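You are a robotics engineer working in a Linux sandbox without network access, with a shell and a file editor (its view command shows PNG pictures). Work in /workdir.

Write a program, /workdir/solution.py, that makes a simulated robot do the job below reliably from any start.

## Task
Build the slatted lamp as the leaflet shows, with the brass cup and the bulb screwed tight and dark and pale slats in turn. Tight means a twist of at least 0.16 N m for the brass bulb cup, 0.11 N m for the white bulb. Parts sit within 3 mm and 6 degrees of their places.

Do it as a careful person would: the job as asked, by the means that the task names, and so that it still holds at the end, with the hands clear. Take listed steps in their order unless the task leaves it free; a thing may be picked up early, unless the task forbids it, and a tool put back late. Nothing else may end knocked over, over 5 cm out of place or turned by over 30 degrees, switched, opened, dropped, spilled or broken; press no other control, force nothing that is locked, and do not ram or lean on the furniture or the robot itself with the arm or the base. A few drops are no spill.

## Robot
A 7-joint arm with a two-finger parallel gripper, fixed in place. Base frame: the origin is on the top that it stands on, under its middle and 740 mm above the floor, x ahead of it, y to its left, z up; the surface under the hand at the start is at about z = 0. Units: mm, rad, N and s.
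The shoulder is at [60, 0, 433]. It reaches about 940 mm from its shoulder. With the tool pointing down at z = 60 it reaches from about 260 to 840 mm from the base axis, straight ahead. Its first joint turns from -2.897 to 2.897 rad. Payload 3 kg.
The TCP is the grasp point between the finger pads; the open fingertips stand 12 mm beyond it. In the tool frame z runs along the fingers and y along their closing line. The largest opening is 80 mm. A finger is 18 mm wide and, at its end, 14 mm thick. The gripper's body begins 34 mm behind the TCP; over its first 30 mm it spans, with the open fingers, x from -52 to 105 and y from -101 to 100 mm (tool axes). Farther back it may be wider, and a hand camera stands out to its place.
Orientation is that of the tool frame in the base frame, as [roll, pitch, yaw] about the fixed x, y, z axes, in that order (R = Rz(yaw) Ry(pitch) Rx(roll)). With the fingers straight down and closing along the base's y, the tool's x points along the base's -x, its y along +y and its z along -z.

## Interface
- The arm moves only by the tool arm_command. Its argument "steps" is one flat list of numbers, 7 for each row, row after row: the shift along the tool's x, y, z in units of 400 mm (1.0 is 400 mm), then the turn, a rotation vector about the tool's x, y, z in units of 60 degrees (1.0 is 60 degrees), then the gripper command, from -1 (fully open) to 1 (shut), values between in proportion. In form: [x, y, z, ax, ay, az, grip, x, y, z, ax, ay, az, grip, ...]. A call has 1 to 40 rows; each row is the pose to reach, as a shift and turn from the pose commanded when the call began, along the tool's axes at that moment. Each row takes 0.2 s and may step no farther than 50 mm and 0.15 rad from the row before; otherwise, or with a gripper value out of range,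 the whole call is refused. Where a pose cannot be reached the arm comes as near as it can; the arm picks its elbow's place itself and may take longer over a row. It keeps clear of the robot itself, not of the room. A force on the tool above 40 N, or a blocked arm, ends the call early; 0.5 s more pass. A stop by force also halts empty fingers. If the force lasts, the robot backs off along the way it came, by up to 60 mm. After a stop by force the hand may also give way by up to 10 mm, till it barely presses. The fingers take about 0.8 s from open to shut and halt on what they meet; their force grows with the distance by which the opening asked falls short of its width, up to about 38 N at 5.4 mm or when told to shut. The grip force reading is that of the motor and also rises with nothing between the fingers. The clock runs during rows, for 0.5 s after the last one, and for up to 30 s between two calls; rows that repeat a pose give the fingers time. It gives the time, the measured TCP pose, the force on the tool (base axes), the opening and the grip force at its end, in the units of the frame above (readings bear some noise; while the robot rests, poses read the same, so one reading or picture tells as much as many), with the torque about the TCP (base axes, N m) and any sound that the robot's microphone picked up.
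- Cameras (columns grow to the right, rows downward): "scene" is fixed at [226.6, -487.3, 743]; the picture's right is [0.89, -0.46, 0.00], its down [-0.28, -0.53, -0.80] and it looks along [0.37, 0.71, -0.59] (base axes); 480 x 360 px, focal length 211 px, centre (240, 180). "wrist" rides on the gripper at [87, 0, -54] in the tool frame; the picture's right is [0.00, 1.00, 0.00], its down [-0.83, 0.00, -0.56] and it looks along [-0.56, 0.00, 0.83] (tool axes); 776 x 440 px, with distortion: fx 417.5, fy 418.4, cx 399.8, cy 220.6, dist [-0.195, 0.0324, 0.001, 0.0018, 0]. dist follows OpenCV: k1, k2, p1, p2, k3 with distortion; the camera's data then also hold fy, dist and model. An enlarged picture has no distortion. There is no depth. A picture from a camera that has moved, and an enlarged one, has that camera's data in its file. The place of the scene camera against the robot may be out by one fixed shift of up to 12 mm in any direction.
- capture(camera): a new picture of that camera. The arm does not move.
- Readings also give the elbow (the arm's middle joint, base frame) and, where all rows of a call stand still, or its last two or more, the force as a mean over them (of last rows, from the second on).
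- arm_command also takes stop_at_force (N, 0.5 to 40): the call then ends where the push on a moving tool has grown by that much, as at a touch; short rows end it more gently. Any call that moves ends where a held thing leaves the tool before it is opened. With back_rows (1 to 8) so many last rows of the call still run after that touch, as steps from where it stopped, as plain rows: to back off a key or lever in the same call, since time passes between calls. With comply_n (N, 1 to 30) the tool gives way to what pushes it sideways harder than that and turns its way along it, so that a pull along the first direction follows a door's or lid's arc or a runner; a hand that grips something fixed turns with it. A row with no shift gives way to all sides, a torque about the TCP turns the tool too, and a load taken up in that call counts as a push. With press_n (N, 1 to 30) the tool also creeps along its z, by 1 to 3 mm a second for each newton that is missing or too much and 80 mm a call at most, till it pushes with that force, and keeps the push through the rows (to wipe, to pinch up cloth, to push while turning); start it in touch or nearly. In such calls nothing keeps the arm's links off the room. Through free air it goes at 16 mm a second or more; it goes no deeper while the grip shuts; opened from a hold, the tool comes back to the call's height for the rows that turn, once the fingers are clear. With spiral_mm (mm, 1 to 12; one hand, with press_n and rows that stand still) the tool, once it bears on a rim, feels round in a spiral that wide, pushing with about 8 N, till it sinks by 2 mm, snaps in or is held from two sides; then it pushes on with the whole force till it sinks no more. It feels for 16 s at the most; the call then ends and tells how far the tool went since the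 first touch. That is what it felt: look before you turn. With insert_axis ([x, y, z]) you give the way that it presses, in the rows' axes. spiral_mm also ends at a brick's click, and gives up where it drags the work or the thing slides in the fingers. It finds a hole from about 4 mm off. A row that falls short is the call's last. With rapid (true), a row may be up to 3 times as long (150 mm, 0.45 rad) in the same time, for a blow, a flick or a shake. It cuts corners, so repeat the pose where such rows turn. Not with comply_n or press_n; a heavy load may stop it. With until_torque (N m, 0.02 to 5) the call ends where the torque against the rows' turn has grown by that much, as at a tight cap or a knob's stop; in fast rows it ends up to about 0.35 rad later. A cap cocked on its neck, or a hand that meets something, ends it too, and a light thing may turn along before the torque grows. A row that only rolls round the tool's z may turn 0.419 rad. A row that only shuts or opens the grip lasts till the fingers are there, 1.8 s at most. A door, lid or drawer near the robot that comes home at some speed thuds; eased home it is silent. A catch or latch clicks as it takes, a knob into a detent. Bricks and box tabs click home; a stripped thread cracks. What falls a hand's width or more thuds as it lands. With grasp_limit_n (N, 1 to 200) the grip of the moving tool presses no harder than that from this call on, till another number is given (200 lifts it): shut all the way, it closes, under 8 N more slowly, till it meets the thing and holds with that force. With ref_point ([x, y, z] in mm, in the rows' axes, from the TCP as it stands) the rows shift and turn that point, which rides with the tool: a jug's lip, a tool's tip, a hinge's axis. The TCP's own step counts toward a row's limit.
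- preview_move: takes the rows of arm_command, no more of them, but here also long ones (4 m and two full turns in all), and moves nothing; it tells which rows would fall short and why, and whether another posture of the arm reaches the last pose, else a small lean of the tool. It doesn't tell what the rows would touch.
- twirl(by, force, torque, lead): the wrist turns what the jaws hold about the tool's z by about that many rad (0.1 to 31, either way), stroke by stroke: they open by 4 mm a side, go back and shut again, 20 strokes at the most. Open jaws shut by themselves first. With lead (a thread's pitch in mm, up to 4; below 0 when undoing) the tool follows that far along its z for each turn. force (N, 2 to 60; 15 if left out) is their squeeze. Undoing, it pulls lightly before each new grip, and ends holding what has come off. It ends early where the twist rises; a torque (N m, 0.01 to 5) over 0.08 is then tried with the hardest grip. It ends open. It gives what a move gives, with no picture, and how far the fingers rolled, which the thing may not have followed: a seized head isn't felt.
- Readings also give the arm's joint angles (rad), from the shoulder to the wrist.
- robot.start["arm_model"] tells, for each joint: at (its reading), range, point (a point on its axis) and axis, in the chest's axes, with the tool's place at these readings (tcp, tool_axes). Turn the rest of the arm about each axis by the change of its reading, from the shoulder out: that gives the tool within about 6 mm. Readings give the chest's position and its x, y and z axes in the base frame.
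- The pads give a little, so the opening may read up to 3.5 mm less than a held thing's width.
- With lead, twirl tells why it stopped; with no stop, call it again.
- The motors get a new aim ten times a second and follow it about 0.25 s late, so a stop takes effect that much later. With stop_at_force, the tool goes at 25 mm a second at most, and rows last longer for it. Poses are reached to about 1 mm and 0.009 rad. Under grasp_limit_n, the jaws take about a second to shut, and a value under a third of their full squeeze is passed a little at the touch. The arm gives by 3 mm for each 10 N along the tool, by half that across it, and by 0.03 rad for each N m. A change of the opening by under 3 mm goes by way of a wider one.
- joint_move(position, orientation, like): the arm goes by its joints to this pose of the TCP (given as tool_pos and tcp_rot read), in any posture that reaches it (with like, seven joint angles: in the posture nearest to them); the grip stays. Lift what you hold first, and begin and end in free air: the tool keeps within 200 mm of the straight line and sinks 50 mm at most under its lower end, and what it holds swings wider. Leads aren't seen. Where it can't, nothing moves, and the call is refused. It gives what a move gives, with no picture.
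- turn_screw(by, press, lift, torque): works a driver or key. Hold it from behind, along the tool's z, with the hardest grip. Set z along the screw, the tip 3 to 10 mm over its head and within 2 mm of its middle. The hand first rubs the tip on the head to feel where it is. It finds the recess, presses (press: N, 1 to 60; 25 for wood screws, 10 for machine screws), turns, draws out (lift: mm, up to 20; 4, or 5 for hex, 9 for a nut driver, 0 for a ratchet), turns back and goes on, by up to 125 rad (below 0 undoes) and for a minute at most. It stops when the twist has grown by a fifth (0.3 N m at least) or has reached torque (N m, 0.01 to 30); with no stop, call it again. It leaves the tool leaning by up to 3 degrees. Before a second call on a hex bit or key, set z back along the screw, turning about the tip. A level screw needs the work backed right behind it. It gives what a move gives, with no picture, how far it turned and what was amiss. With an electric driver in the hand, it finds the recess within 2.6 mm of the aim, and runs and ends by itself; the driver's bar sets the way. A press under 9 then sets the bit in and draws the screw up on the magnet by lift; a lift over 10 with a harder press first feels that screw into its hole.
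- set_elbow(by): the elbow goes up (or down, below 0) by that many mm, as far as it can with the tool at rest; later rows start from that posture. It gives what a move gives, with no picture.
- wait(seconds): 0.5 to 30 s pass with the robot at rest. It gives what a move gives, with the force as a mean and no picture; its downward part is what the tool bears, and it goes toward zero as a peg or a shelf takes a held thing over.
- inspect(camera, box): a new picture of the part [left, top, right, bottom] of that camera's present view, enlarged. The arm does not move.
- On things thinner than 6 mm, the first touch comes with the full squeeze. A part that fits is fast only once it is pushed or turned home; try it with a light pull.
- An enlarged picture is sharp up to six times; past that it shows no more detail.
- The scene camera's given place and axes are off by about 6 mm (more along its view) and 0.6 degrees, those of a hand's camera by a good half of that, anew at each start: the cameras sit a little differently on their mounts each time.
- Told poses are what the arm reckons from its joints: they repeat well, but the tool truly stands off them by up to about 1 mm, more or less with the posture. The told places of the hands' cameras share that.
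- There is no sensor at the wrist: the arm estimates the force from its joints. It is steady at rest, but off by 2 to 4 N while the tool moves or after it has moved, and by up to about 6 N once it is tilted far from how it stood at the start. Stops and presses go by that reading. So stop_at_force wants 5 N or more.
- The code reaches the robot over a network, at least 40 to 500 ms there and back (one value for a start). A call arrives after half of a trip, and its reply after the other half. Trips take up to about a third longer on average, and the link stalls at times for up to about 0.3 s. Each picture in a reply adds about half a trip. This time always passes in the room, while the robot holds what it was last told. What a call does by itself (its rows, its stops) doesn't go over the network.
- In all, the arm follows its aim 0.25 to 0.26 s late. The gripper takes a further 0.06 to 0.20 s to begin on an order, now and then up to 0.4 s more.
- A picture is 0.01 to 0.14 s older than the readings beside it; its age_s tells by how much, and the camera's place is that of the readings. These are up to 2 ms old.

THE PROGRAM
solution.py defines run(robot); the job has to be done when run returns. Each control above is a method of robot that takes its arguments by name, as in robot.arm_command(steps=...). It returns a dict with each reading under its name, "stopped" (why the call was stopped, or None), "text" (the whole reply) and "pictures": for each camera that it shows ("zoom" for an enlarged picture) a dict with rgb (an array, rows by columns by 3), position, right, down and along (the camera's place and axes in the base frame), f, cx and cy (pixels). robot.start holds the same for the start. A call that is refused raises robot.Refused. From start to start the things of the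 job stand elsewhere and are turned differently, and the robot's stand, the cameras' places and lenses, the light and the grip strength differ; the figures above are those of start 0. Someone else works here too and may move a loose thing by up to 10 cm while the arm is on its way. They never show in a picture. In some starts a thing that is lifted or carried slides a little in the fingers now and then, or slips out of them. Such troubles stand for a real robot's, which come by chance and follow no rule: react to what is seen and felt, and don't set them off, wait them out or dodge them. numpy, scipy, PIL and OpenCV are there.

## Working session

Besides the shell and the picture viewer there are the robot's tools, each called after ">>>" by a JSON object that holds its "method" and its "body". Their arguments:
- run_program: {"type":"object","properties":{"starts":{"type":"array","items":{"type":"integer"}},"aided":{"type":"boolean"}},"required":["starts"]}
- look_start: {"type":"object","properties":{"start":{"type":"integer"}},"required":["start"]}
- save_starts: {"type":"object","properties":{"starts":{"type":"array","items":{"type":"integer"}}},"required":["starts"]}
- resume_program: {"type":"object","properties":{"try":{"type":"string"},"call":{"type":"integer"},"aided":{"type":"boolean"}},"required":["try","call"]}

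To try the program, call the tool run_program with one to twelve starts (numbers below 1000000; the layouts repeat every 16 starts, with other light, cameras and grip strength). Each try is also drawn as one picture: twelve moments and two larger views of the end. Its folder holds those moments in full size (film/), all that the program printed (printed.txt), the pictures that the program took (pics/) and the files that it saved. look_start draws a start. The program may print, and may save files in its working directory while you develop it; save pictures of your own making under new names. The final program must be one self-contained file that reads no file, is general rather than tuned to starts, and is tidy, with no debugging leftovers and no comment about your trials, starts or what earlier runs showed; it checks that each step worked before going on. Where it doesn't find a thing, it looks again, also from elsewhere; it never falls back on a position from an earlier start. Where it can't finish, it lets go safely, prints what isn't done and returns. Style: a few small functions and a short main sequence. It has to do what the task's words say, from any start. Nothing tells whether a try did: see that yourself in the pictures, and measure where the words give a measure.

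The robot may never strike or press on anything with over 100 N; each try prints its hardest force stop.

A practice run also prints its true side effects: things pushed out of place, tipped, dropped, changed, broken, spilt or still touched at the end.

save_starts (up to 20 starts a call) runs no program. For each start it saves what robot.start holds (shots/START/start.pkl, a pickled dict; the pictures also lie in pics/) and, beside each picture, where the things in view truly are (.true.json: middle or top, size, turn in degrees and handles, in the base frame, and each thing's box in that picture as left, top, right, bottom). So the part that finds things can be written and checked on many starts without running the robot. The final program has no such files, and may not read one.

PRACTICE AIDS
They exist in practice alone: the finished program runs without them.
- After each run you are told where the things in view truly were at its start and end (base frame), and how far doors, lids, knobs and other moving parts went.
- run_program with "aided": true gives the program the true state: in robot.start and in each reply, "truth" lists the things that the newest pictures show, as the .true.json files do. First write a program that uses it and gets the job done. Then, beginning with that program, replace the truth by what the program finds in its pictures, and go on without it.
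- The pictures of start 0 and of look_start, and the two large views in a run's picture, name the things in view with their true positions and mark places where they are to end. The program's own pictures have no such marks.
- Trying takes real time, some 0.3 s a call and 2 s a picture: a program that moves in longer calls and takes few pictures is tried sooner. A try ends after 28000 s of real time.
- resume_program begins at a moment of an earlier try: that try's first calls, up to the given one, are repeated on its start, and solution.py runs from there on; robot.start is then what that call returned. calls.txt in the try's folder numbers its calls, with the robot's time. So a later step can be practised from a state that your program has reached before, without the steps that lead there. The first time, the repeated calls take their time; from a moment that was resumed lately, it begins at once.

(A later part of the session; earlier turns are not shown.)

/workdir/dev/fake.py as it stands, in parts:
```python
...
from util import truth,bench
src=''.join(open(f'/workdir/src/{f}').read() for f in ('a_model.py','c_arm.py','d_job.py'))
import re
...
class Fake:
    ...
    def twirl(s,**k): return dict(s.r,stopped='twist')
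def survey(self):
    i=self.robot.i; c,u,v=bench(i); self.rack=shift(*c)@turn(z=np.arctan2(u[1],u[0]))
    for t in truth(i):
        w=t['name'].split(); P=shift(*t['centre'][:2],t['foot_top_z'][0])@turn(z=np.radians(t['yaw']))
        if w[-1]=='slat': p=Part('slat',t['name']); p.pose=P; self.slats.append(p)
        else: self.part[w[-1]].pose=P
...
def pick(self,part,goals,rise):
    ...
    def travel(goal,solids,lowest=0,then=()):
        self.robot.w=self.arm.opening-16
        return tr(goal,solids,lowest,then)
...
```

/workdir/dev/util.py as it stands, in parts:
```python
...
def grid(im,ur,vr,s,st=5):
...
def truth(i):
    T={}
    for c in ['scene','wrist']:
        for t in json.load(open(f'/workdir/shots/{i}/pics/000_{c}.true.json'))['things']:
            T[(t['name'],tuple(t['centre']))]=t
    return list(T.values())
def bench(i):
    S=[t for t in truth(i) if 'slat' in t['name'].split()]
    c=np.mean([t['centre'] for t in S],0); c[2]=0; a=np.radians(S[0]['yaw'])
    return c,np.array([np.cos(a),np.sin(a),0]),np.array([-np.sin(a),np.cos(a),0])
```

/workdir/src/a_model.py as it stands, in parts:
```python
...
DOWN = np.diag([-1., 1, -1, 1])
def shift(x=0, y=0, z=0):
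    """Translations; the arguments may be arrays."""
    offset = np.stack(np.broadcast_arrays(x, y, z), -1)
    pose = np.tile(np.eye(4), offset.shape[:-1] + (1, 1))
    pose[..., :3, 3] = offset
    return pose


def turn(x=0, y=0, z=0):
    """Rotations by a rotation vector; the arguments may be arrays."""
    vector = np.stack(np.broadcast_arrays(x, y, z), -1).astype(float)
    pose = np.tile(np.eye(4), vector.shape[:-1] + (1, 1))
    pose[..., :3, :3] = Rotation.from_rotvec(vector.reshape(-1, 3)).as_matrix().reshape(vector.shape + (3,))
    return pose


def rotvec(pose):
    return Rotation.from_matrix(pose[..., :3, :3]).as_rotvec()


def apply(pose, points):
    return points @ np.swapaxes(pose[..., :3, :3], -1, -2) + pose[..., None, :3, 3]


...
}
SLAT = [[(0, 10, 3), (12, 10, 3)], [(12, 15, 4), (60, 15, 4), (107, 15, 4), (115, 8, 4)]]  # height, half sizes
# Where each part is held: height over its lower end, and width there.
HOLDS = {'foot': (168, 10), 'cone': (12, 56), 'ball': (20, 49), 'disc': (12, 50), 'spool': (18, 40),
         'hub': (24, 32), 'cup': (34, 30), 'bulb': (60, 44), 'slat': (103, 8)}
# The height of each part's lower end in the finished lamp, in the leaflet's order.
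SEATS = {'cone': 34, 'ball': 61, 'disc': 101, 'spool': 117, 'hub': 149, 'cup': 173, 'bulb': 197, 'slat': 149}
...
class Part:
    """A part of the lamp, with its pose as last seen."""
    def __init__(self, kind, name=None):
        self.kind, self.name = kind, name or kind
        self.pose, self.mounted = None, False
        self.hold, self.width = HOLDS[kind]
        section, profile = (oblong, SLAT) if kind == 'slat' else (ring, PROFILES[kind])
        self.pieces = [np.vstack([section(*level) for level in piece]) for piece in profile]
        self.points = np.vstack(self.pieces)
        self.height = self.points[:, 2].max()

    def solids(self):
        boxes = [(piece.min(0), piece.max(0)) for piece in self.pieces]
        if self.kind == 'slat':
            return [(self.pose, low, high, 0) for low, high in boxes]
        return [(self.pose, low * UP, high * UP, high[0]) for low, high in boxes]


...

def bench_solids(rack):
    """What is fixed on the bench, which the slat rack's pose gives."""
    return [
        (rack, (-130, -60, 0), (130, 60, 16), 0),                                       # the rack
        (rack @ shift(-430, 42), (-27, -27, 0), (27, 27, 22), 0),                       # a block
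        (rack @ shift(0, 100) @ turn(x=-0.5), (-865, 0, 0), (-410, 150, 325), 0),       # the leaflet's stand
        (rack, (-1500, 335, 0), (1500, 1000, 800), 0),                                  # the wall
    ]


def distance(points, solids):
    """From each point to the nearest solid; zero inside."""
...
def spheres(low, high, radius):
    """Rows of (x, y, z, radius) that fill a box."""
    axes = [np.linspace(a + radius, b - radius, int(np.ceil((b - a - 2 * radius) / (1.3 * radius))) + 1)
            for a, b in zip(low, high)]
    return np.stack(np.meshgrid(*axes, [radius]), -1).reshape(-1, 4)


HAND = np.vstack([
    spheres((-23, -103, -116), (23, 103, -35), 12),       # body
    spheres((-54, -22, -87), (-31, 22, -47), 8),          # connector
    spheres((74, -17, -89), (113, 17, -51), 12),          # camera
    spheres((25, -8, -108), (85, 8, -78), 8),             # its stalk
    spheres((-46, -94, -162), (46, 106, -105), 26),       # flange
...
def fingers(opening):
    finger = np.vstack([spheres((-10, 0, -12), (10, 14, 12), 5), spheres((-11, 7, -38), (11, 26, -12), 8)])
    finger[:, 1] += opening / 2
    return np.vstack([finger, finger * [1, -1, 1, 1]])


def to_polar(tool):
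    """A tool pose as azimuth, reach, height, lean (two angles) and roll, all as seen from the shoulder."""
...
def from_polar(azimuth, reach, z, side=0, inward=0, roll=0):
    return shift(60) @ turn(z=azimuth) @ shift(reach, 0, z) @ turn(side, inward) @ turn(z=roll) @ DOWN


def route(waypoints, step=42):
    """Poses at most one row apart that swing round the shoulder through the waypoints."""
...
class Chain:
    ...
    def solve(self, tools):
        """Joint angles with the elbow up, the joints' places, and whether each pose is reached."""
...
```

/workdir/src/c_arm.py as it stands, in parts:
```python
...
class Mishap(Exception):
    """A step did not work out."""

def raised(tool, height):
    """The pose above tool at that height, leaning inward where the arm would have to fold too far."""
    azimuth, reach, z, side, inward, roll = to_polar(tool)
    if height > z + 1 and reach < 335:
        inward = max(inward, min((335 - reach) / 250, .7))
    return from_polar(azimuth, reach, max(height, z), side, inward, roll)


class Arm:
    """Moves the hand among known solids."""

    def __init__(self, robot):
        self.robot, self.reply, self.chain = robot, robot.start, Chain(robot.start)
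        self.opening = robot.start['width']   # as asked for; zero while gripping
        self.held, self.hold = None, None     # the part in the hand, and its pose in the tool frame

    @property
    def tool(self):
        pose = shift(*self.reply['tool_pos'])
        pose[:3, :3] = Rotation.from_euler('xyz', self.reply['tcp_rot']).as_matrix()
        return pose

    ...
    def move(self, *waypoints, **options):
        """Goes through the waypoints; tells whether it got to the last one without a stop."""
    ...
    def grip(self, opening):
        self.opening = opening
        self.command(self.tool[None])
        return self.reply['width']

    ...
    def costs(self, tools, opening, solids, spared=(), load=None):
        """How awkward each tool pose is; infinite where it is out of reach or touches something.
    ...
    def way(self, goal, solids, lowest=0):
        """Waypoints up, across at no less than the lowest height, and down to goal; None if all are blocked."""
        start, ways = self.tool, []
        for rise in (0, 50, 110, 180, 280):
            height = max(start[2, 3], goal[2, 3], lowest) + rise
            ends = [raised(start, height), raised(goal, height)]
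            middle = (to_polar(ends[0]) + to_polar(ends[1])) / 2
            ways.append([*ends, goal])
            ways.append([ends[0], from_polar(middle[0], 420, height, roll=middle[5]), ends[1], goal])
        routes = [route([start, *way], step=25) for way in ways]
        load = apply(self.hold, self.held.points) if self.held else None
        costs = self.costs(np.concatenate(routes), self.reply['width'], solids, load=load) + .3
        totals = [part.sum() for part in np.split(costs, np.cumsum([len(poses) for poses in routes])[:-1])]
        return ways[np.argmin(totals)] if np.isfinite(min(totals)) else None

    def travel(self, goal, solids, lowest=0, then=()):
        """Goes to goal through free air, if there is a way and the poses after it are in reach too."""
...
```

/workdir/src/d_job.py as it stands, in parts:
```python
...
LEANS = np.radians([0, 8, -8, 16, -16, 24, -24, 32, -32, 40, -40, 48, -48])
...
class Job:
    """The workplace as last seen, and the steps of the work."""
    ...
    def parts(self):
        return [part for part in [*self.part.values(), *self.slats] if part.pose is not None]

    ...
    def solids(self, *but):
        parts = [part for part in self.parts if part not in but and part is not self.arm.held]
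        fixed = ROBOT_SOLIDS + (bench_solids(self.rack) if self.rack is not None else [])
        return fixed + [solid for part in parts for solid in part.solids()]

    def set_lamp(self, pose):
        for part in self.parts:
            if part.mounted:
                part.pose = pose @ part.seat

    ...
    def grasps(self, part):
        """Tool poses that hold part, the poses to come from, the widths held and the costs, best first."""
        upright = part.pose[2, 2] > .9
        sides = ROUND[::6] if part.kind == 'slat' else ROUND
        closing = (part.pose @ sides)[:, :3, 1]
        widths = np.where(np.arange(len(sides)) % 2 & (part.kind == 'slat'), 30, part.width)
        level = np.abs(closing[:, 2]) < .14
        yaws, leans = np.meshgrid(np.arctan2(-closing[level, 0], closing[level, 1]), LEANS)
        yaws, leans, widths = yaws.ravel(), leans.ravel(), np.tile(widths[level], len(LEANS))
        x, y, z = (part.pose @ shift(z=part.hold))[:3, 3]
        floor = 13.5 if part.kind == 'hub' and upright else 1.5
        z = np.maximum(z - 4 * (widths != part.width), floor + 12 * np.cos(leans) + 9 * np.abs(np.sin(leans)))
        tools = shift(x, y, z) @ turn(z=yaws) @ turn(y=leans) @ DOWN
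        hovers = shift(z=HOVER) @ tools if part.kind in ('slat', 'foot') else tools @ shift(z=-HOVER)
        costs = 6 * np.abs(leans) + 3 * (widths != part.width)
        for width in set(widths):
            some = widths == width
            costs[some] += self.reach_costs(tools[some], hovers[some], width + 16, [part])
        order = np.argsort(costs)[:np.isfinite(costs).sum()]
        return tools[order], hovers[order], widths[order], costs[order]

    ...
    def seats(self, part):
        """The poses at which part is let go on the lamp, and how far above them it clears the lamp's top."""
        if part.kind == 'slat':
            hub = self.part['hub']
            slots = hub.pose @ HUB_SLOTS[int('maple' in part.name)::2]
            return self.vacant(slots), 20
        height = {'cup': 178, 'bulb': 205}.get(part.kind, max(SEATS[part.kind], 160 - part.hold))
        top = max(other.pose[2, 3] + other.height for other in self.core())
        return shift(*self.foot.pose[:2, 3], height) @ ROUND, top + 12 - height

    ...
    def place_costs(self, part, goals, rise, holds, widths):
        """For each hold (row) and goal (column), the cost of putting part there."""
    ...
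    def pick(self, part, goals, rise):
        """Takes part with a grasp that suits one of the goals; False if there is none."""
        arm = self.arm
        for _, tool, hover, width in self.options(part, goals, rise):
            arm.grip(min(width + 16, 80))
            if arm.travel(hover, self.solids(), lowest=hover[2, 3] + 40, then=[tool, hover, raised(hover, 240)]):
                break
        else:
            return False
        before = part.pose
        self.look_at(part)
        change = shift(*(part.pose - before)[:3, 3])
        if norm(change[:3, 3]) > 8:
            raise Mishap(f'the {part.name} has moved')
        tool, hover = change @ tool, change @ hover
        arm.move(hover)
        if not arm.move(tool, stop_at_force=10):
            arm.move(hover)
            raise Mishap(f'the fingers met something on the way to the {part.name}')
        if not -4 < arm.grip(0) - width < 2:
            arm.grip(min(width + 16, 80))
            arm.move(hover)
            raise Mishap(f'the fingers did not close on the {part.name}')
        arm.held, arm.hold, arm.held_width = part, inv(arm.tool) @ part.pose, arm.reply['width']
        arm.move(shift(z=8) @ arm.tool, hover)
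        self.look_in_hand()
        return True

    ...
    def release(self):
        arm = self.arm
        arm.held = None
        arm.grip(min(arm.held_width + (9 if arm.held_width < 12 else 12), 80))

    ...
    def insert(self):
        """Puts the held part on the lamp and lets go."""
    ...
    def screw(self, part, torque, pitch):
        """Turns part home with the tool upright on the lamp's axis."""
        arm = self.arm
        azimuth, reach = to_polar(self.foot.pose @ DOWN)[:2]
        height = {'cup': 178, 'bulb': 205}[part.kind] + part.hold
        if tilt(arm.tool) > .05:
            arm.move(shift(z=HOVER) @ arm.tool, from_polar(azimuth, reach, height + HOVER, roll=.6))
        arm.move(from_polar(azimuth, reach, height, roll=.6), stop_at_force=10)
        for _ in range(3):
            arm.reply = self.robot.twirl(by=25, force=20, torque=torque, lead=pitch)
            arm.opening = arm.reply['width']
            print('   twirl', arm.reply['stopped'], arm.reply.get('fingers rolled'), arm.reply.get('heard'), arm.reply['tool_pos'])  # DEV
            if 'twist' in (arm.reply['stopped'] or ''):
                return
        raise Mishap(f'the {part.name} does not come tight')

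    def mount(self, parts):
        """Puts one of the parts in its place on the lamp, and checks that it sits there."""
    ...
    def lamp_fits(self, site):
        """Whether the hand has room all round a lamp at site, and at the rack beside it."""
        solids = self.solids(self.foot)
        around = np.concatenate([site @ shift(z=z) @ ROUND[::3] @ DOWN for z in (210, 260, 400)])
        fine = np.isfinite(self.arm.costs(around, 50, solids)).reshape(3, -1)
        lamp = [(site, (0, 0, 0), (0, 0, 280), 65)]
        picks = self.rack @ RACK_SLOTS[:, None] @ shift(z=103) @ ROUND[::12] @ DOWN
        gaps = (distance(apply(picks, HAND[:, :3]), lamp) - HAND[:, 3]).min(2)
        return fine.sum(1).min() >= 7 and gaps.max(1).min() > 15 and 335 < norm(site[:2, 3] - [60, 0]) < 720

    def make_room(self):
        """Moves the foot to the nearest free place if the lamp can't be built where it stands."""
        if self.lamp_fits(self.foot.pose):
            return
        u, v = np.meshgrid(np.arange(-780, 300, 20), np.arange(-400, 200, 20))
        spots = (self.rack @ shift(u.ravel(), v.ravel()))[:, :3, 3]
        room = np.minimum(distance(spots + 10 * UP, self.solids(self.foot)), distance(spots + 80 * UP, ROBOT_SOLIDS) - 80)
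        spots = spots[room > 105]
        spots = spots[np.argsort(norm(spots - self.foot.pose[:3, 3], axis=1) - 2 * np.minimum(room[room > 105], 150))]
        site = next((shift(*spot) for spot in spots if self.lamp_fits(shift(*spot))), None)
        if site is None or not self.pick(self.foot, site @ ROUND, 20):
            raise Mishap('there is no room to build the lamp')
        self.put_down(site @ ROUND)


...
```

View /workdir/dev/s.png

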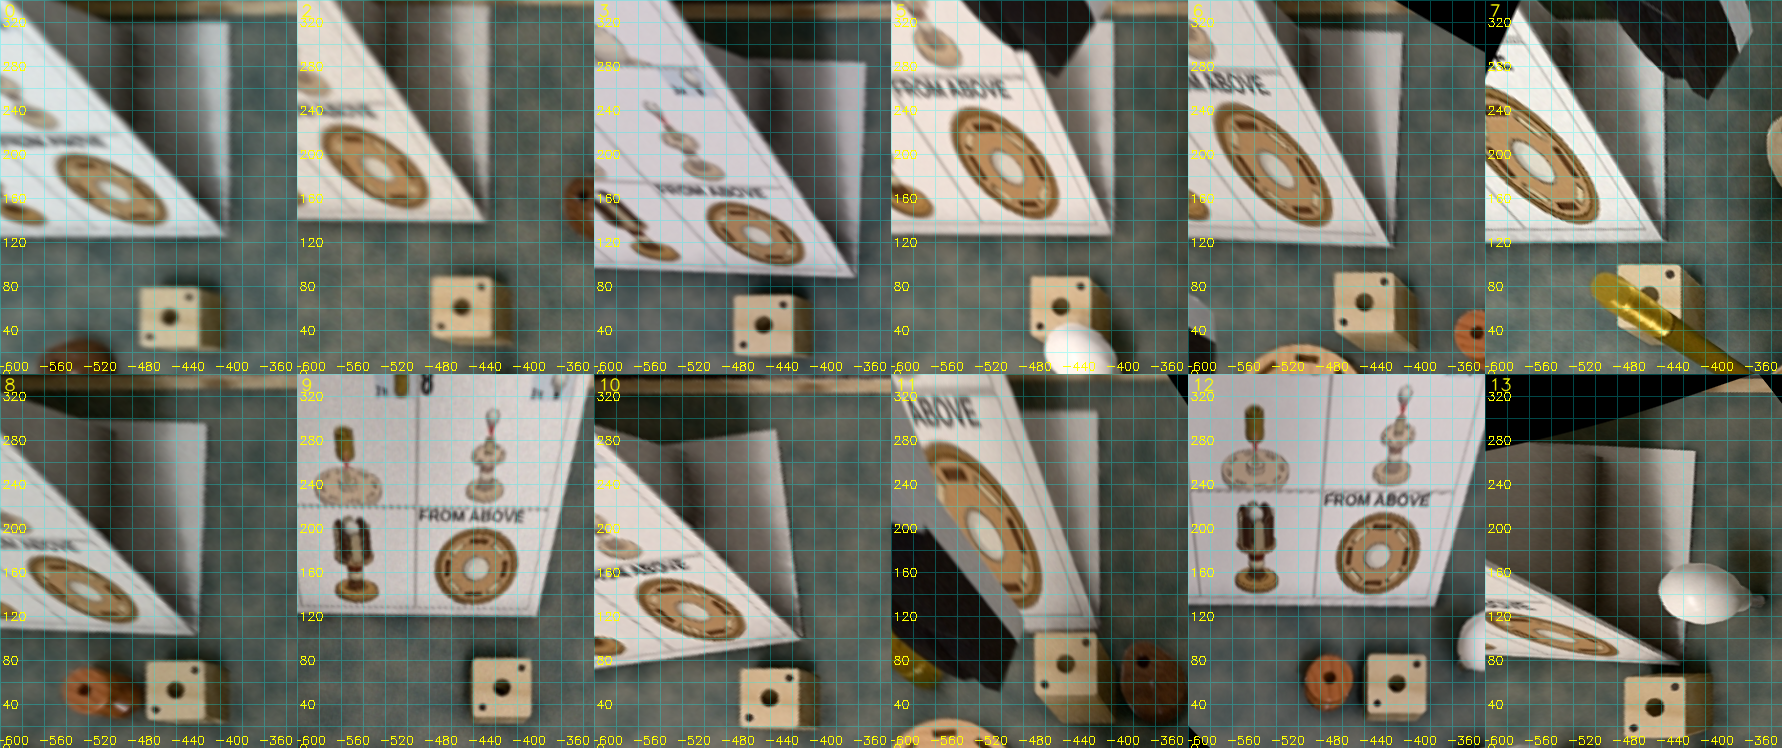

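```bash
cd /workdir
cd src && python3 - <<'EOF'
s=open('a_model.py').read()
s=s.replace("SLAT = [[(0, 10, 3), (12, 10, 3)], [(12, 15, 4), (60, 15, 4), (107, 15, 4), (115, 8, 4)]]  # height, half sizes",
"# A slat likewise, with (height, half width, half thickness).\nSLAT = [[(0, 10, 3), (12, 10, 3)], [(12, 15, 4), (40, 15, 4), (70, 15, 4), (104, 15, 4)],\n        [(104, 15, 4), (111, 11, 4)], [(111, 11, 4), (115, 5, 4)]]")
s=s.replace("def bench_solids(rack):","def bench_solids(rack, leaflet):").replace('"""What is fixed on the bench, which the slat rack\'s pose gives."""','"""What stands on the bench besides the parts. The block and the wall are fixed to it like the rack."""')
s=s.replace("(rack @ shift(-430, 42), (-27, -27, 0), (27, 27, 22), 0),                       # a block","(rack @ shift(-420, 45), (-26, -26, 0), (26, 26, 38), 0),")
s=s.replace("(rack @ shift(0, 100) @ turn(x=-0.5), (-865, 0, 0), (-410, 150, 325), 0),       # the leaflet's stand","(leaflet @ turn(x=-0.5), (-450, 0, 0), (0, 170, 325), 0),")
s=s.replace("(rack, (-130, -60, 0), (130, 60, 16), 0),                                       # the rack","(rack, (-130, -60, 0), (130, 60, 16), 0),").replace("(rack, (-1500, 335, 0), (1500, 1000, 800), 0),                                  # the wall","(rack, (-1500, 335, 0), (1500, 1000, 800), 0),")
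open('a_model.py','w').write(s)
s=open('d_job.py').read()
s=s.replace("bench_solids(self.rack)","bench_solids(self.rack, self.leaflet)").replace("width + 16","width + 12")
open('d_job.py','w').write(s)
s=open('../dev/fake.py').read()
s=s.replace("opening-16","opening-12").replace("    for t in truth(i):","    self.leaflet=self.rack@leaf(i)\n    for t in truth(i):").replace("def survey(self):","exec(open('/workdir/dev/leaf.py').read())\ndef survey(self):")
open('../dev/fake.py','w').write(s)
EOF
cat > ../dev/leaf.py <<'EOF'
def leaf(i):
    u,v,a={0:(-394,126,0),2:(-428,140,0),3:(-364,90,-3),5:(-399,127,0),6:(-414,116,-3),7:(-437,122,0),8:(-422,104,-2),9:(-382,121,-1),10:(-410,101,7),11:(-412,106,0),12:(-376,129,0),13:(-420,77,-3)}.get(i%16,(-380,95,0))
    return shift(u,v)@turn(z=np.radians(a))
EOF
cd .. && python3 dev/t.py >/dev/null; cat > dev/t.py <<'EOF'
import sys; sys.argv=sys.argv[:1]
exec(open('dev/fake.py').read())
np.set_printoptions(precision=2,suppress=True,linewidth=200)
def setup(i):
    f=Fake(i); f.i=i; f.log=[]; j=Job(f); j.survey(); return j
j=setup(12)
p=j.part['spool']
T,H,W,C=j.grasps(p); print(len(T)); 
for t,c in list(zip(T,C))[:4]: print(to_polar(t),c)
j=setup(10)
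for s in j.slats:
    r=np.hypot(s.pose[0,3]-60,s.pose[1,3])
    if 'walnut' in s.name and r>170: s.pose=None
s=[s for s in j.slats if s.pose is not None and 'walnut' in s.name][0]
T,H,W,C=j.grasps(s); print(len(T)); 
for t,w,c in list(zip(T,W,C))[:18]: print(to_polar(t),w,c)
for yaw in (0,np.pi):
  for t in (16,24,32,40,48):
    for dz in (0,45):
        T=shift(205,80,104+dz)@turn(y=np.radians(t))@turn(z=yaw)@DOWN
        q,P,ok=j.arm.chain.solve(T[None]); d=distance(apply(T,HAND[:,:3]),j.solids())-HAND[:,3]; F=fingers(42); e=distance(apply(T,F[:,:3]),j.solids(s))-F[:,3]
        fa=P[:, 4, None] + np.linspace(0, .6, 4)[:, None] * (P[:, 3] - P[:, 4])[:, None]
        print(round(yaw,1),t,dz,ok,q[0],d.min().round(1),HAND[d.argmin()],e.min().round(1),(distance(fa,j.solids())-72).min().round())
EOF
python3 dev/t.py
```

```text
45
[  0.95 415.12  18.     0.     0.     1.79] 1.6899776078834887
[  0.95 415.12  18.     0.     0.    -0.83] 1.803815817962744
[  0.95 415.12  18.     0.     0.    -1.09] 1.9916577888301041
[  0.95 415.12  18.     0.     0.    -1.35] 2.143147305037127
3
[  0.5  165.6  104.     0.4    0.73   2.64] 30 13.328551783933964
[  0.5  165.6  104.     0.34   0.61   2.64] 30 13.869508291271481
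[  0.5  165.6  108.    -0.49   0.27   1.07] 8 15.37412633660097
0 16 0 [ True] [ 0.72  0.27  0.05  3.03  1.34  0.18 -0.59] 7.4 [101.  -5. -63.  12.] 1.8 34.0
0 16 45 [False] [ 0.53 -0.13  0.04  3.23  0.52  0.31  0.05] 8.8 [101.  -5. -63.  12.] 23.2 9.0
0 24 0 [ True] [ 0.56  0.24  0.03  3.04  0.83  0.3  -0.25] 7.6 [-46.    -4.67 -55.     8.  ] 1.7 30.0
0 24 45 [False] [ 0.47 -0.06  0.    3.15  0.42  0.47  0.05] 21.5 [101.  -5. -63.  12.] 23.0 8.0
0 32 0 [ True] [ 0.44  0.26  0.01  2.99  0.55  0.46 -0.1 ] -1.7 [-46.    -4.67 -55.     8.  ] 1.8 44.0
0 32 45 [ True] [ 0.4   0.01 -0.    3.06  0.36  0.62  0.05] 35.1 [101.  -5. -63.  12.] 22.9 20.0
0 40 0 [ True] [ 0.38  0.31  0.    2.91  0.42  0.62 -0.05] -8.0 [-46.    -4.67 -55.     8.  ] 2.3 64.0
0 40 45 [ True] [ 0.35  0.09 -0.    2.97  0.32  0.77  0.04] 33.6 [-46.    -4.67 -55.     8.  ] 22.9 42.0
0 48 0 [ True] [ 0.33  0.38  0.    2.82  0.35  0.78 -0.03] -8.0 [-46. -14. -55.   8.] 3.3 88.0
0 48 45 [ True] [ 0.31  0.18 -0.    2.88  0.29  0.92  0.03] 23.6 [-46.    -4.67 -55.     8.  ] 23.0 67.0
3.1 16 0 [False] [ 0.32  0.28  0.39  3.06  1.16  0.08 -3.6 ] 18.5 [  0.   -60.67 -47.    12.  ] 1.8 27.0
3.1 16 45 [False] [ 0.53 -0.13  0.04  3.23  0.52  0.31 -3.09] 45.4 [-46.  14. -55.   8.] 23.2 9.0
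3.1 24 0 [ True] [ 0.56  0.24  0.03  3.04  0.83  0.3  -3.39] 18.9 [  0.   -60.67 -47.    12.  ] 1.7 30.0
3.1 24 45 [False] [ 0.46 -0.06  0.    3.15  0.42  0.47 -3.09] 47.8 [ 86.  -5. -63.  12.] 23.0 8.0
3.1 32 0 [ True] [ 0.44  0.26  0.01  2.99  0.55  0.46 -3.25] 19.7 [  0.   -60.67 -47.    12.  ] 1.8 44.0
3.1 32 45 [ True] [ 0.4   0.01 -0.    3.06  0.36  0.62 -3.09] 37.0 [ 86.  -5. -63.  12.] 22.9 20.0
3.1 40 0 [ True] [ 0.37  0.31  0.    2.91  0.42  0.62 -3.19] 18.0 [ 11.     0.   -61.25  12.  ] 2.3 64.0
3.1 40 45 [ True] [ 0.35  0.09 -0.    2.97  0.32  0.77 -3.1 ] 27.1 [ 86.  -5. -63.  12.] 22.9 42.0
3.1 48 0 [ True] [ 0.33  0.38  0.    2.82  0.35  0.78 -3.17] 9.3 [ 11.     0.   -61.25  12.  ] 3.3 88.0
3.1 48 45 [ True] [ 0.31  0.18 -0.    2.88  0.29  0.92 -3.11] 19.2 [ 86.  -5. -63.  12.] 23.0 67.0
```

```bash
cd /workdir/src && python3 - <<'EOF'
s=open('a_model.py').read()
s=s.replace("finger = np.vstack([spheres((-10, 0, -12), (10, 14, 12), 5), spheres((-11, 7, -38), (11, 26, -12), 8)])",
"finger = np.vstack([spheres((-10, 0, -11), (10, 14, 12), 5), spheres((-10, 8, -24), (10, 21, -9), 6.5),\n                        spheres((-11, 13, -38), (11, 26, -19), 6.5)])")
open('a_model.py','w').write(s)
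s=open('d_job.py').read()
s=s.replace("z - 4 * (widths != part.width)","z - 2 * (widths != part.width)").replace("width + 12","width + 10")
s=s.replace("arm.grip(min(arm.held_width + (9 if arm.held_width < 12 else 12), 80))","arm.grip(arm.held_width + 9)").replace("min(width + 10, 80)","width + 10")
open('d_job.py','w').write(s)
s=open('../dev/fake.py').read()
s=s.replace("opening-12","opening-10")
open('../dev/fake.py','w').write(s)
EOF
cd /workdir && (OMP_NUM_THREADS=1 timeout 575 python3 dev/fake.py 10 12 1 3 4 6 > /tmp/f1.txt 2>&1 & OMP_NUM_THREADS=1 timeout 575 python3 dev/fake.py 2 7 11 13 14 15 > /tmp/f2.txt 2>&1; wait; cat /tmp/f1.txt /tmp/f2.txt)
```

```text
10 74 278 cone ball disc spool hub[r824 t24 w32] cup bulb w w w[r257 t8 w8] w[r166 t40 w30] m m[r247 t16 w8] m[r229 t16 w8] m[r202 t32 w8]
there is no way to bring the walnut slat to its place
there is no way to bring the walnut slat to its place
there is no way to bring the walnut slat to its place
there is no way to bring the walnut slat to its place
there is no way to bring the walnut slat to its place
there is no way to bring the walnut slat to its place
Not finished: the walnut slat could not be put in its place
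12 81 177 foot ->[571. 189.][560. 170.] cone ball disc spool hub[r193 t24 w32] cup bulb w w[r680 t8 w8] w[r817 t8 w8]
1 76 270 cone ball disc[r613 t8 w50] spool[r810 t16 w40] hub[r790 t8 w32] cup bulb w w w w[r195 t24 w8] m m m[r251 t8 w8] m[r239 t16 w8]
there is no way to bring the walnut slat to its place
there is no way to bring the walnut slat to its place
there is no way to bring the walnut slat to its place
there is no way to bring the walnut slat to its place
there is no way to bring the walnut slat to its place
there is no way to bring the walnut slat to its place
Not finished: the walnut slat could not be put in its place
3 93 197 cone ball disc[r222 t16 w50] spool hub cup bulb w w w[r271 t8 w8] w[r213 t24 w8]
the cup is out of reach
the cup is out of reach
the cup is out of reach
the cup is out of reach
the cup is out of reach
the cup is out of reach
Not finished: the cup could not be put in its place
4 35 89 cone ball[r232 t8 w49] disc[r564 t8 w50] spool hub cup!FAIL cup!FAIL cup!FAIL cup!FAIL cup!FAIL cup!FAIL
6 44 284 cone ball disc spool hub[r782 t8 w32] cup bulb w w w w[r249 t16 w8] m m m m
2 73 260 cone ball disc[r519 t8 w50] spool hub cup bulb w w w w[r264 t8 w8] m m m m[r286 t8 w8]
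7 74 265 cone[r507 t8 w56] ball disc spool hub cup bulb w w w w m m m m
11 77 277 cone ball disc spool hub cup[r803 t16 w30] bulb w w w w m m m m
the bulb is out of reach
the bulb is out of reach
the bulb is out of reach
the bulb is out of reach
the bulb is out of reach
the bulb is out of reach
Not finished: the bulb could not be put in its place
13 66 120 foot ->[ 369. -313.][ 410. -330.] cone ball disc spool hub cup bulb!FAIL bulb!FAIL bulb!FAIL bulb!FAIL bulb!FAIL bulb!FAIL
14 71 266 cone[r450 t40 w56] ball disc spool hub cup bulb w w w w[r264 t8 w8] m m m m
15 49 294 foot ->[ 420. -254.][ 460. -170.] cone[r580 t8 w56] ball disc[r831 t32 w50] spool[r639 t16 w40] hub[r809 t16 w32] cup bulb w w w w[r264 t8 w8] m m m m
```

```bash
cd /workdir && cat > dev/t.py <<'EOF'
import sys; sys.argv=sys.argv[:1]
exec(open('dev/fake.py').read())
np.set_printoptions(precision=2,suppress=True,linewidth=200)
def setup(i):
    f=Fake(i); f.i=i; f.log=[]; j=Job(f); j.survey(); return j
j=setup(4); print([(p.name,(inv(j.rack)@p.pose)[:2,3]) for p in j.part.values()])
j=setup(3)
for k,p in j.part.items():
    if k!='foot': p.mounted=True; p.seat=shift(z=SEATS[k])
j.set_lamp(j.foot.pose)
j.recover=lambda:1/0
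try:
    for _ in range(4): j.mount([s for s in j.slats if 'walnut' in s.name])
except ZeroDivisionError:
    arm=j.arm; goals,rise=j.seats(arm.held); tools=goals@inv(arm.hold)
    print(to_polar(arm.tool), j.place_costs(arm.held,goals,140,arm.hold[None],[8]))
    for t in tools:
        print(to_polar(t),arm.costs(np.array([t,shift(z=140)@t]),8,j.solids(),load=apply(arm.hold,arm.held.points)))
    P=route([arm.tool,raised(arm.tool,400)],25); print(arm.costs(P,8,j.solids(),load=apply(arm.hold,arm.held.points)),arm.chain.solve(P)[2])
EOF
python3 dev/t.py
```

```text
[('foot', array([-238.,  -57.])), ('cone', array([-497., -107.])), ('ball', array([-438., -246.])), ('disc', array([-333.,   96.])), ('spool', array([-288., -248.])), ('hub', array([-600.,    0.])), ('cup', array([-464.,   43.])), ('bulb', array([-242.,  134.]))]
there is no way to bring the walnut slat to its place
[ -0.84 213.18 153.     0.42   0.02  -1.51] [[5.39 6.86]]
[  0.67 325.4  252.     0.37   0.19  -1.11] [ inf 0.35]
[  0.67 325.4  252.    -0.37  -0.19   2.03] [inf 0.5]
[  inf   inf   inf 11.91  5.45  3.56  1.85  0.53  0.54  0.55] [False False False  True  True  True  True  True  True  True]
```

```bash
cd /workdir/src && python3 - <<'EOF'
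s=open('a_model.py').read()
a=s.index('# Where each part is held'); b=s.index("# The height of each part's lower end")
s=s[:a]+'''# Where each part can be held: its width there, and the heights over its lower end, the best first.
HOLDS = {'foot': (10, 168), 'cone': (56, 12), 'ball': (49, 20, 29), 'disc': (50, 12, 18), 'spool': (40, 18, 34),
         'hub': (32, 24), 'cup': (30, 34, 44, 53), 'bulb': (44, 60), 'slat': (8, 103)}
'''+s[b:]
s=s.replace("self.hold, self.width = HOLDS[kind]","self.width, *self.holds = HOLDS[kind]")
open('a_model.py','w').write(s)

s=open('c_arm.py').read()
a=s.index('def raised'); b=s.index('class Arm')
s=s[:a]+'''def climb(tool, height):
    """Waypoints straight up from tool to that height, leaning where the arm is folded or stretched too far."""
    azimuth, reach, z, side, inward, roll = to_polar(tool)
    if height < z + 25:
        return [tool]
    if reach < 335:
        inward = max(inward, min((335 - reach) / 250, .7))
    if reach > 765:
        inward = min(inward, (765 - reach) / 210)
    return [from_polar(azimuth, reach, level, side, inward, roll) for level in (z + 25, height)]


'''+s[b:]
s=s.replace('''            ends = [raised(start, height), raised(goal, height)]
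            middle = (to_polar(ends[0]) + to_polar(ends[1])) / 2
            ways.append([*ends, goal])
            ways.append([ends[0], from_polar(middle[0], 420, height, roll=middle[5]), ends[1], goal])
''','''            up, down = climb(start, height), climb(goal, height)[::-1]
            middle = (to_polar(up[-1]) + to_polar(down[0])) / 2
            ways.append([*up, *down, goal])
            ways.append([*up, from_polar(middle[0], 420, height, roll=middle[5]), *down, goal])
''')
open('c_arm.py','w').write(s)

s=open('d_job.py').read()
a=s.index("        yaws, leans = np.meshgrid"); b=s.index("        tools = shift(x, y, z) @ turn(z=yaws)")
s=s[:a]+'''        side, leans, holds = (grid.ravel() for grid in np.meshgrid(np.flatnonzero(level), LEANS, part.holds))
        yaws, widths = np.arctan2(-closing[side, 0], closing[side, 1]), widths[side]
        x, y, z = (part.pose @ shift(z=holds - 2 * (widths != part.width)))[:, :3, 3].T
        floor = 13.5 if part.kind == 'hub' and upright else 1.5
        z = np.maximum(z, floor + 12 * np.cos(leans) + 9 * np.abs(np.sin(leans)))
'''+s[b:]
s=s.replace("costs = 6 * np.abs(leans) + 3 * (widths != part.width)","costs = 8 * np.abs(leans) + 3 * (widths != part.width) + (holds - part.holds[0]) / 5")
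s=s.replace("160 - part.hold)","160 - part.holds[0])").replace("[part.kind] + part.hold\n","[part.kind] + part.holds[0]\n")
s=s.replace("then=[tool, hover, raised(hover, 240)]","then=[tool, hover, *climb(hover, 240)]")
s=s.replace("spots = spots[room > 105]","spots = spots[room > 140]").replace("- 2 * np.minimum(room[room > 105], 150))]",")]")
open('d_job.py','w').write(s)
EOF
cd /workdir && sed -i 's/0:(-394,126,0),/0:(-394,126,0),4:(-410,105,0),/' dev/leaf.py && (OMP_NUM_THREADS=1 timeout 575 python3 dev/fake.py 12 3 10 9 > /tmp/f1.txt 2>&1 & OMP_NUM_THREADS=1 timeout 575 python3 dev/fake.py 4 13 15 8 > /tmp/f2.txt 2>&1; wait; cat /tmp/f1.txt /tmp/f2.txt | uniq)
```

```text
12 64 314 foot ->[571. 189.][480.  10.] cone ball disc spool hub[r193 t24 w32] cup bulb w w w[r817 t8 w8] w[r849 t24 w8] m m m m[r873 t40 w8] ->[870. 325.][750. 255.] m
3 73 311 cone ball disc[r222 t16 w50] spool hub cup bulb w w w[r271 t8 w8] w[r213 t16 w8] m m m[r218 t16 w8] m[r238 t16 w8]
10 66 289 cone ball disc spool hub[r824 t24 w32] cup bulb w w w[r257 t8 w8] w[r166 t40 w30] m m[r247 t16 w8] m[r229 t16 w8] m[r202 t32 w8]
9 78 333 foot ->[492. 471.][410. 520.] cone ball disc spool[r118 t48 w40] hub cup bulb w w w w m m m m
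4 59 278 cone ball[r232 t16 w49] disc spool hub cup bulb w w w w[r638 t8 w8] m m m[r679 t8 w8] m[r827 t16 w8]
13 72 324 foot ->[ 369. -313.][390. 110.] cone ball disc spool hub cup bulb w w w w[r256 t8 w8] m m m m[r267 t8 w8]
15 69 323 foot ->[ 420. -254.][460.  70.] cone ball disc[r831 t32 w50] spool[r639 t8 w40] hub[r809 t16 w32] cup bulb w w w w[r264 t8 w8] m m m m
8 78 292 foot[r305 t8 w10] ->[353. -85.][410.  -0.] cone ball disc spool hub[r792 t8 w32] cup[r800 t8 w30] bulb w w w w[r238 t16 w8] m m m[r300 t8 w8] m[r273 t8 w8]
```

```bash
cd /workdir && cat > dev/aid.py <<'EOF'

# ======== aided hooks
import pickle, traceback
np.set_printoptions(precision=1, suppress=True, linewidth=200)
LOG = []
def snap(self, tag, part=None, zoom=None):
    arm = self.arm
    if zoom is not None:
        r = self.robot.inspect(camera='wrist', box=zoom)
    elif getattr(self, '_at', None) is arm.reply:
        LOG[-1]['tag'] += '+' + tag; return self._truth
    else:
        r = self.robot.capture(camera='wrist')
    self._at, self._truth = arm.reply, r['truth']
    LOG.append(dict(tag=tag, part=part and part.name, clock=r['clock'], tool=arm.tool, held=arm.held and arm.held.name, hold=arm.hold, width=r['width'],
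                    truth=r['truth'], zoom=zoom is not None, poses=[(p.name, p.mounted, p.pose) for p in self.parts], rack=self.rack))
    return r['truth']
def match(self, part, truth):
    c = (part.pose @ shift(z=part.height / 2))[:3, 3]
    L = [t for t in truth if (t['name'] == part.name if part.kind == 'slat' else t['name'].split()[-1] == part.kind)]
    return (min(L, key=lambda t: norm(t['centre'] - c)), c) if L else (None, c)
def true_pose(t, part):
    return shift(*t['centre'][:2], t['foot_top_z'][0]) @ turn(z=np.radians(t['yaw']))
def survey(self):
    arm = self.arm; truth = self.robot.start['truth']
    away = arm.tool[:2, 3] - [-175, 172]
    if norm(away) < 330:
        print('escape', arm.move(shift(*away * 130 / norm(away), 80) @ arm.tool), arm.reply['joint angles'])
    a0 = np.clip(to_polar(arm.tool)[0], -.9, .9)
    for az, lean in ((.7, 0), (0, 0), (-.7, 0), (-.6, .55), (0, .55), (.6, .55)):
        if not arm.travel(from_polar(a0 + az, 360, 450, inward=lean), self.solids(), 420): print('no survey way', az, lean, arm.reply['joint angles'])
        truth = truth + snap(self, 'survey')
    S = {}
    for t in truth:
        k = t['name'].split()[-1]
        if k == 'slat': S[tuple(np.round(np.array(t['centre']) / 4))] = t
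        elif k in self.part: self.part[k].pose = true_pose(t, self.part[k])
    for t in S.values():
        if all(norm(p.pose[:2, 3] - t['centre'][:2]) > 10 for p in self.slats):
            p = Part('slat', t['name']); p.pose = true_pose(t, p); self.slats.append(p)
    c = np.mean([p.pose[:3, 3] for p in self.slats], 0); self.rack = shift(*c[:2]) @ turn(z=np.radians(t['yaw']))
    i = int(np.argmin([norm(np.array(f) - [*c[:2], *self.part['hub'].pose[:2, 3]]) for f in LAYOUTS])); self.leaflet = self.rack @ leaf(i)
    az, r = to_polar(self.foot.pose @ DOWN)[:2]
    for roll, y, z in ((-1.2, 0, 235), (-.3, 70, 270), (.6, 0, 235), (1.5, -70, 270), (2.4, 0, 235)):
        if not arm.travel(from_polar(az, r, z, roll=roll) @ shift(y=y), self.solids(), 240): print('no calib way', roll)
        snap(self, 'calib'); look_at_lamp(self)
    print('survey done', i, len(self.slats), arm.reply['clock'])
def look_at(self, part):
    t, c = match(self, part, snap(self, 'look', part))
    if t is None or t['tilt'] > 10: raise Mishap(f'{part.name} not seen upright {t}')
    d = t['centre'] - c
    if norm(d) > 2.5: print('  ##', self.arm.reply['clock'], part.name, 'moved', d)
    if norm(d) > 1: part.pose = shift(*d[:2]) @ part.pose
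    if part is self.foot: self.set_lamp(part.pose)
def look_in_hand(self):
    arm = self.arm; part = arm.held
    t, c = match(self, part, snap(self, 'hand', part))
    if t is None: print('  in hand unseen'); return
    d = (t['centre'] - c) @ arm.tool[:3, :3]; mine = np.degrees(np.arccos(np.clip(part.pose[2, 2], -1, 1)))
    if norm(d) > 2 or abs(t['tilt'] - mine) > 2:
        print('  ##', arm.reply['clock'], part.name, 'in hand off', d, 'tilt', t['tilt'], round(mine), 'w', arm.reply['width'])
        if part.kind == 'slat' and t['tilt'] > 1 and mine < 1:
            arm.hold = turn(y=np.sign(d[0]) * np.radians(t['tilt'])) @ arm.hold; part.pose = arm.tool @ arm.hold
            c = (part.pose @ shift(z=part.height / 2))[:3, 3]; d = (t['centre'] - c) @ arm.tool[:3, :3]
        arm.hold = shift(d[0], 0, d[2]) @ arm.hold; part.pose = arm.tool @ arm.hold
def look_at_lamp(self):
    truth = snap(self, 'lamp')
    t, c = match(self, self.foot, truth)
    if t is None: print('  foot unseen'); return
    d = t['centre'] - c
    if norm(d) > 3: print('  ##', self.arm.reply['clock'], 'foot moved', d)
    self.set_lamp(shift(*t['centre'][:2]) @ turn(z=np.radians(t['yaw'])))
    hub = self.part['hub']
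    if hub.mounted:
        t, c = match(self, hub, truth)
        if t:
            P = true_pose(t, hub); a = rotvec(inv(hub.pose) @ P)[2]
            if any(s.mounted for s in self.slats) or getattr(self, '_hub', 0): P = P @ turn(z=-np.round(a / (np.pi / 4)) * np.pi / 4)
            self._hub = 1; hub.pose = P; hub.seat = inv(self.foot.pose) @ P
def check_seat(self, part):
    look_at_lamp(self)
    t, c = match(self, part, snap(self, 'seat', part))
    print(self.arm.reply['clock'], part.name, 'seat', t and (t['centre'] - c, t['tilt']))
    if t is None or norm(t['centre'] - c) > 5:
        part.mounted = False
        if t: part.pose = true_pose(t, part)
        raise Mishap('not seated')
def recover(self):
    arm = self.arm
    print('  ## recover', arm.reply['clock'], arm.reply['stopped'], arm.reply.get('heard'), arm.tool[:3, 3], arm.reply['width'])
    arm.move(*climb(arm.tool, arm.tool[2, 3] + 60))
    if arm.held: return
    arm.reply = self.robot.wait(seconds=2); snap(self, 'recover')
    truth = self._truth + self.robot.capture(camera='scene')['truth']
    look_at_lamp(self)
    for part in self.parts:
        if part.mounted: continue
        t, c = match(self, part, truth)
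        if t is None: print('   unseen', part.name); continue
        if part.kind == 'slat':
            others = [match(self, s, truth)[0] for s in self.slats if s is not part and s.pose is not None]
            if norm(t['centre'] - c) > 5:
                L = [u for u in truth if u['name'] == part.name and all(o is None or norm(np.subtract(u['centre'], o['centre'])) > 3 for o in others)]
                if L: t = L[0]
        if norm(t['centre'] - c) > 3 or t['tilt'] > 5:
            print('  ## now', part.name, t['centre'], 'tilt', t['tilt'], 'yaw', t['yaw'], 'was', c)
            part.pose = true_pose(t, part)
            if t['tilt'] > 10 and not (t['tilt'] > 170 and part.kind in ('ball', 'disc', 'spool')): raise RuntimeError('fallen over')
def finish(self):
    self.arm.move(*climb(self.arm.tool, 380)); snap(self, 'end')
for f in (survey, look_at, look_in_hand, look_at_lamp, check_seat, recover, finish): setattr(Job, f.__name__, f)
_run = run
def run(robot):
    try: _run(robot)
    except Exception: print(traceback.format_exc()[-500:])
    pickle.dump(LOG, open('log.pkl', 'wb'))
EOF
python3 - <<'EOF' >> dev/aid.py
import sys; sys.path.insert(0,'/workdir/dev')
from util import *
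print('LAYOUTS =',[[*map(round,bench(i)[0][:2].tolist()),*[t for t in truth(i) if 'hub' in t['name']][0]['centre'][:2]] for i in range(16)])
EOF
cat dev/leaf.py >> dev/aid.py
sed -i 's/gaps.max(1).min() > 15/gaps.max(1).min() > 8/' src/d_job.py
cat src/a_model.py src/c_arm.py src/d_job.py dev/aid.py > solution.py
```

```text
(no output)
```

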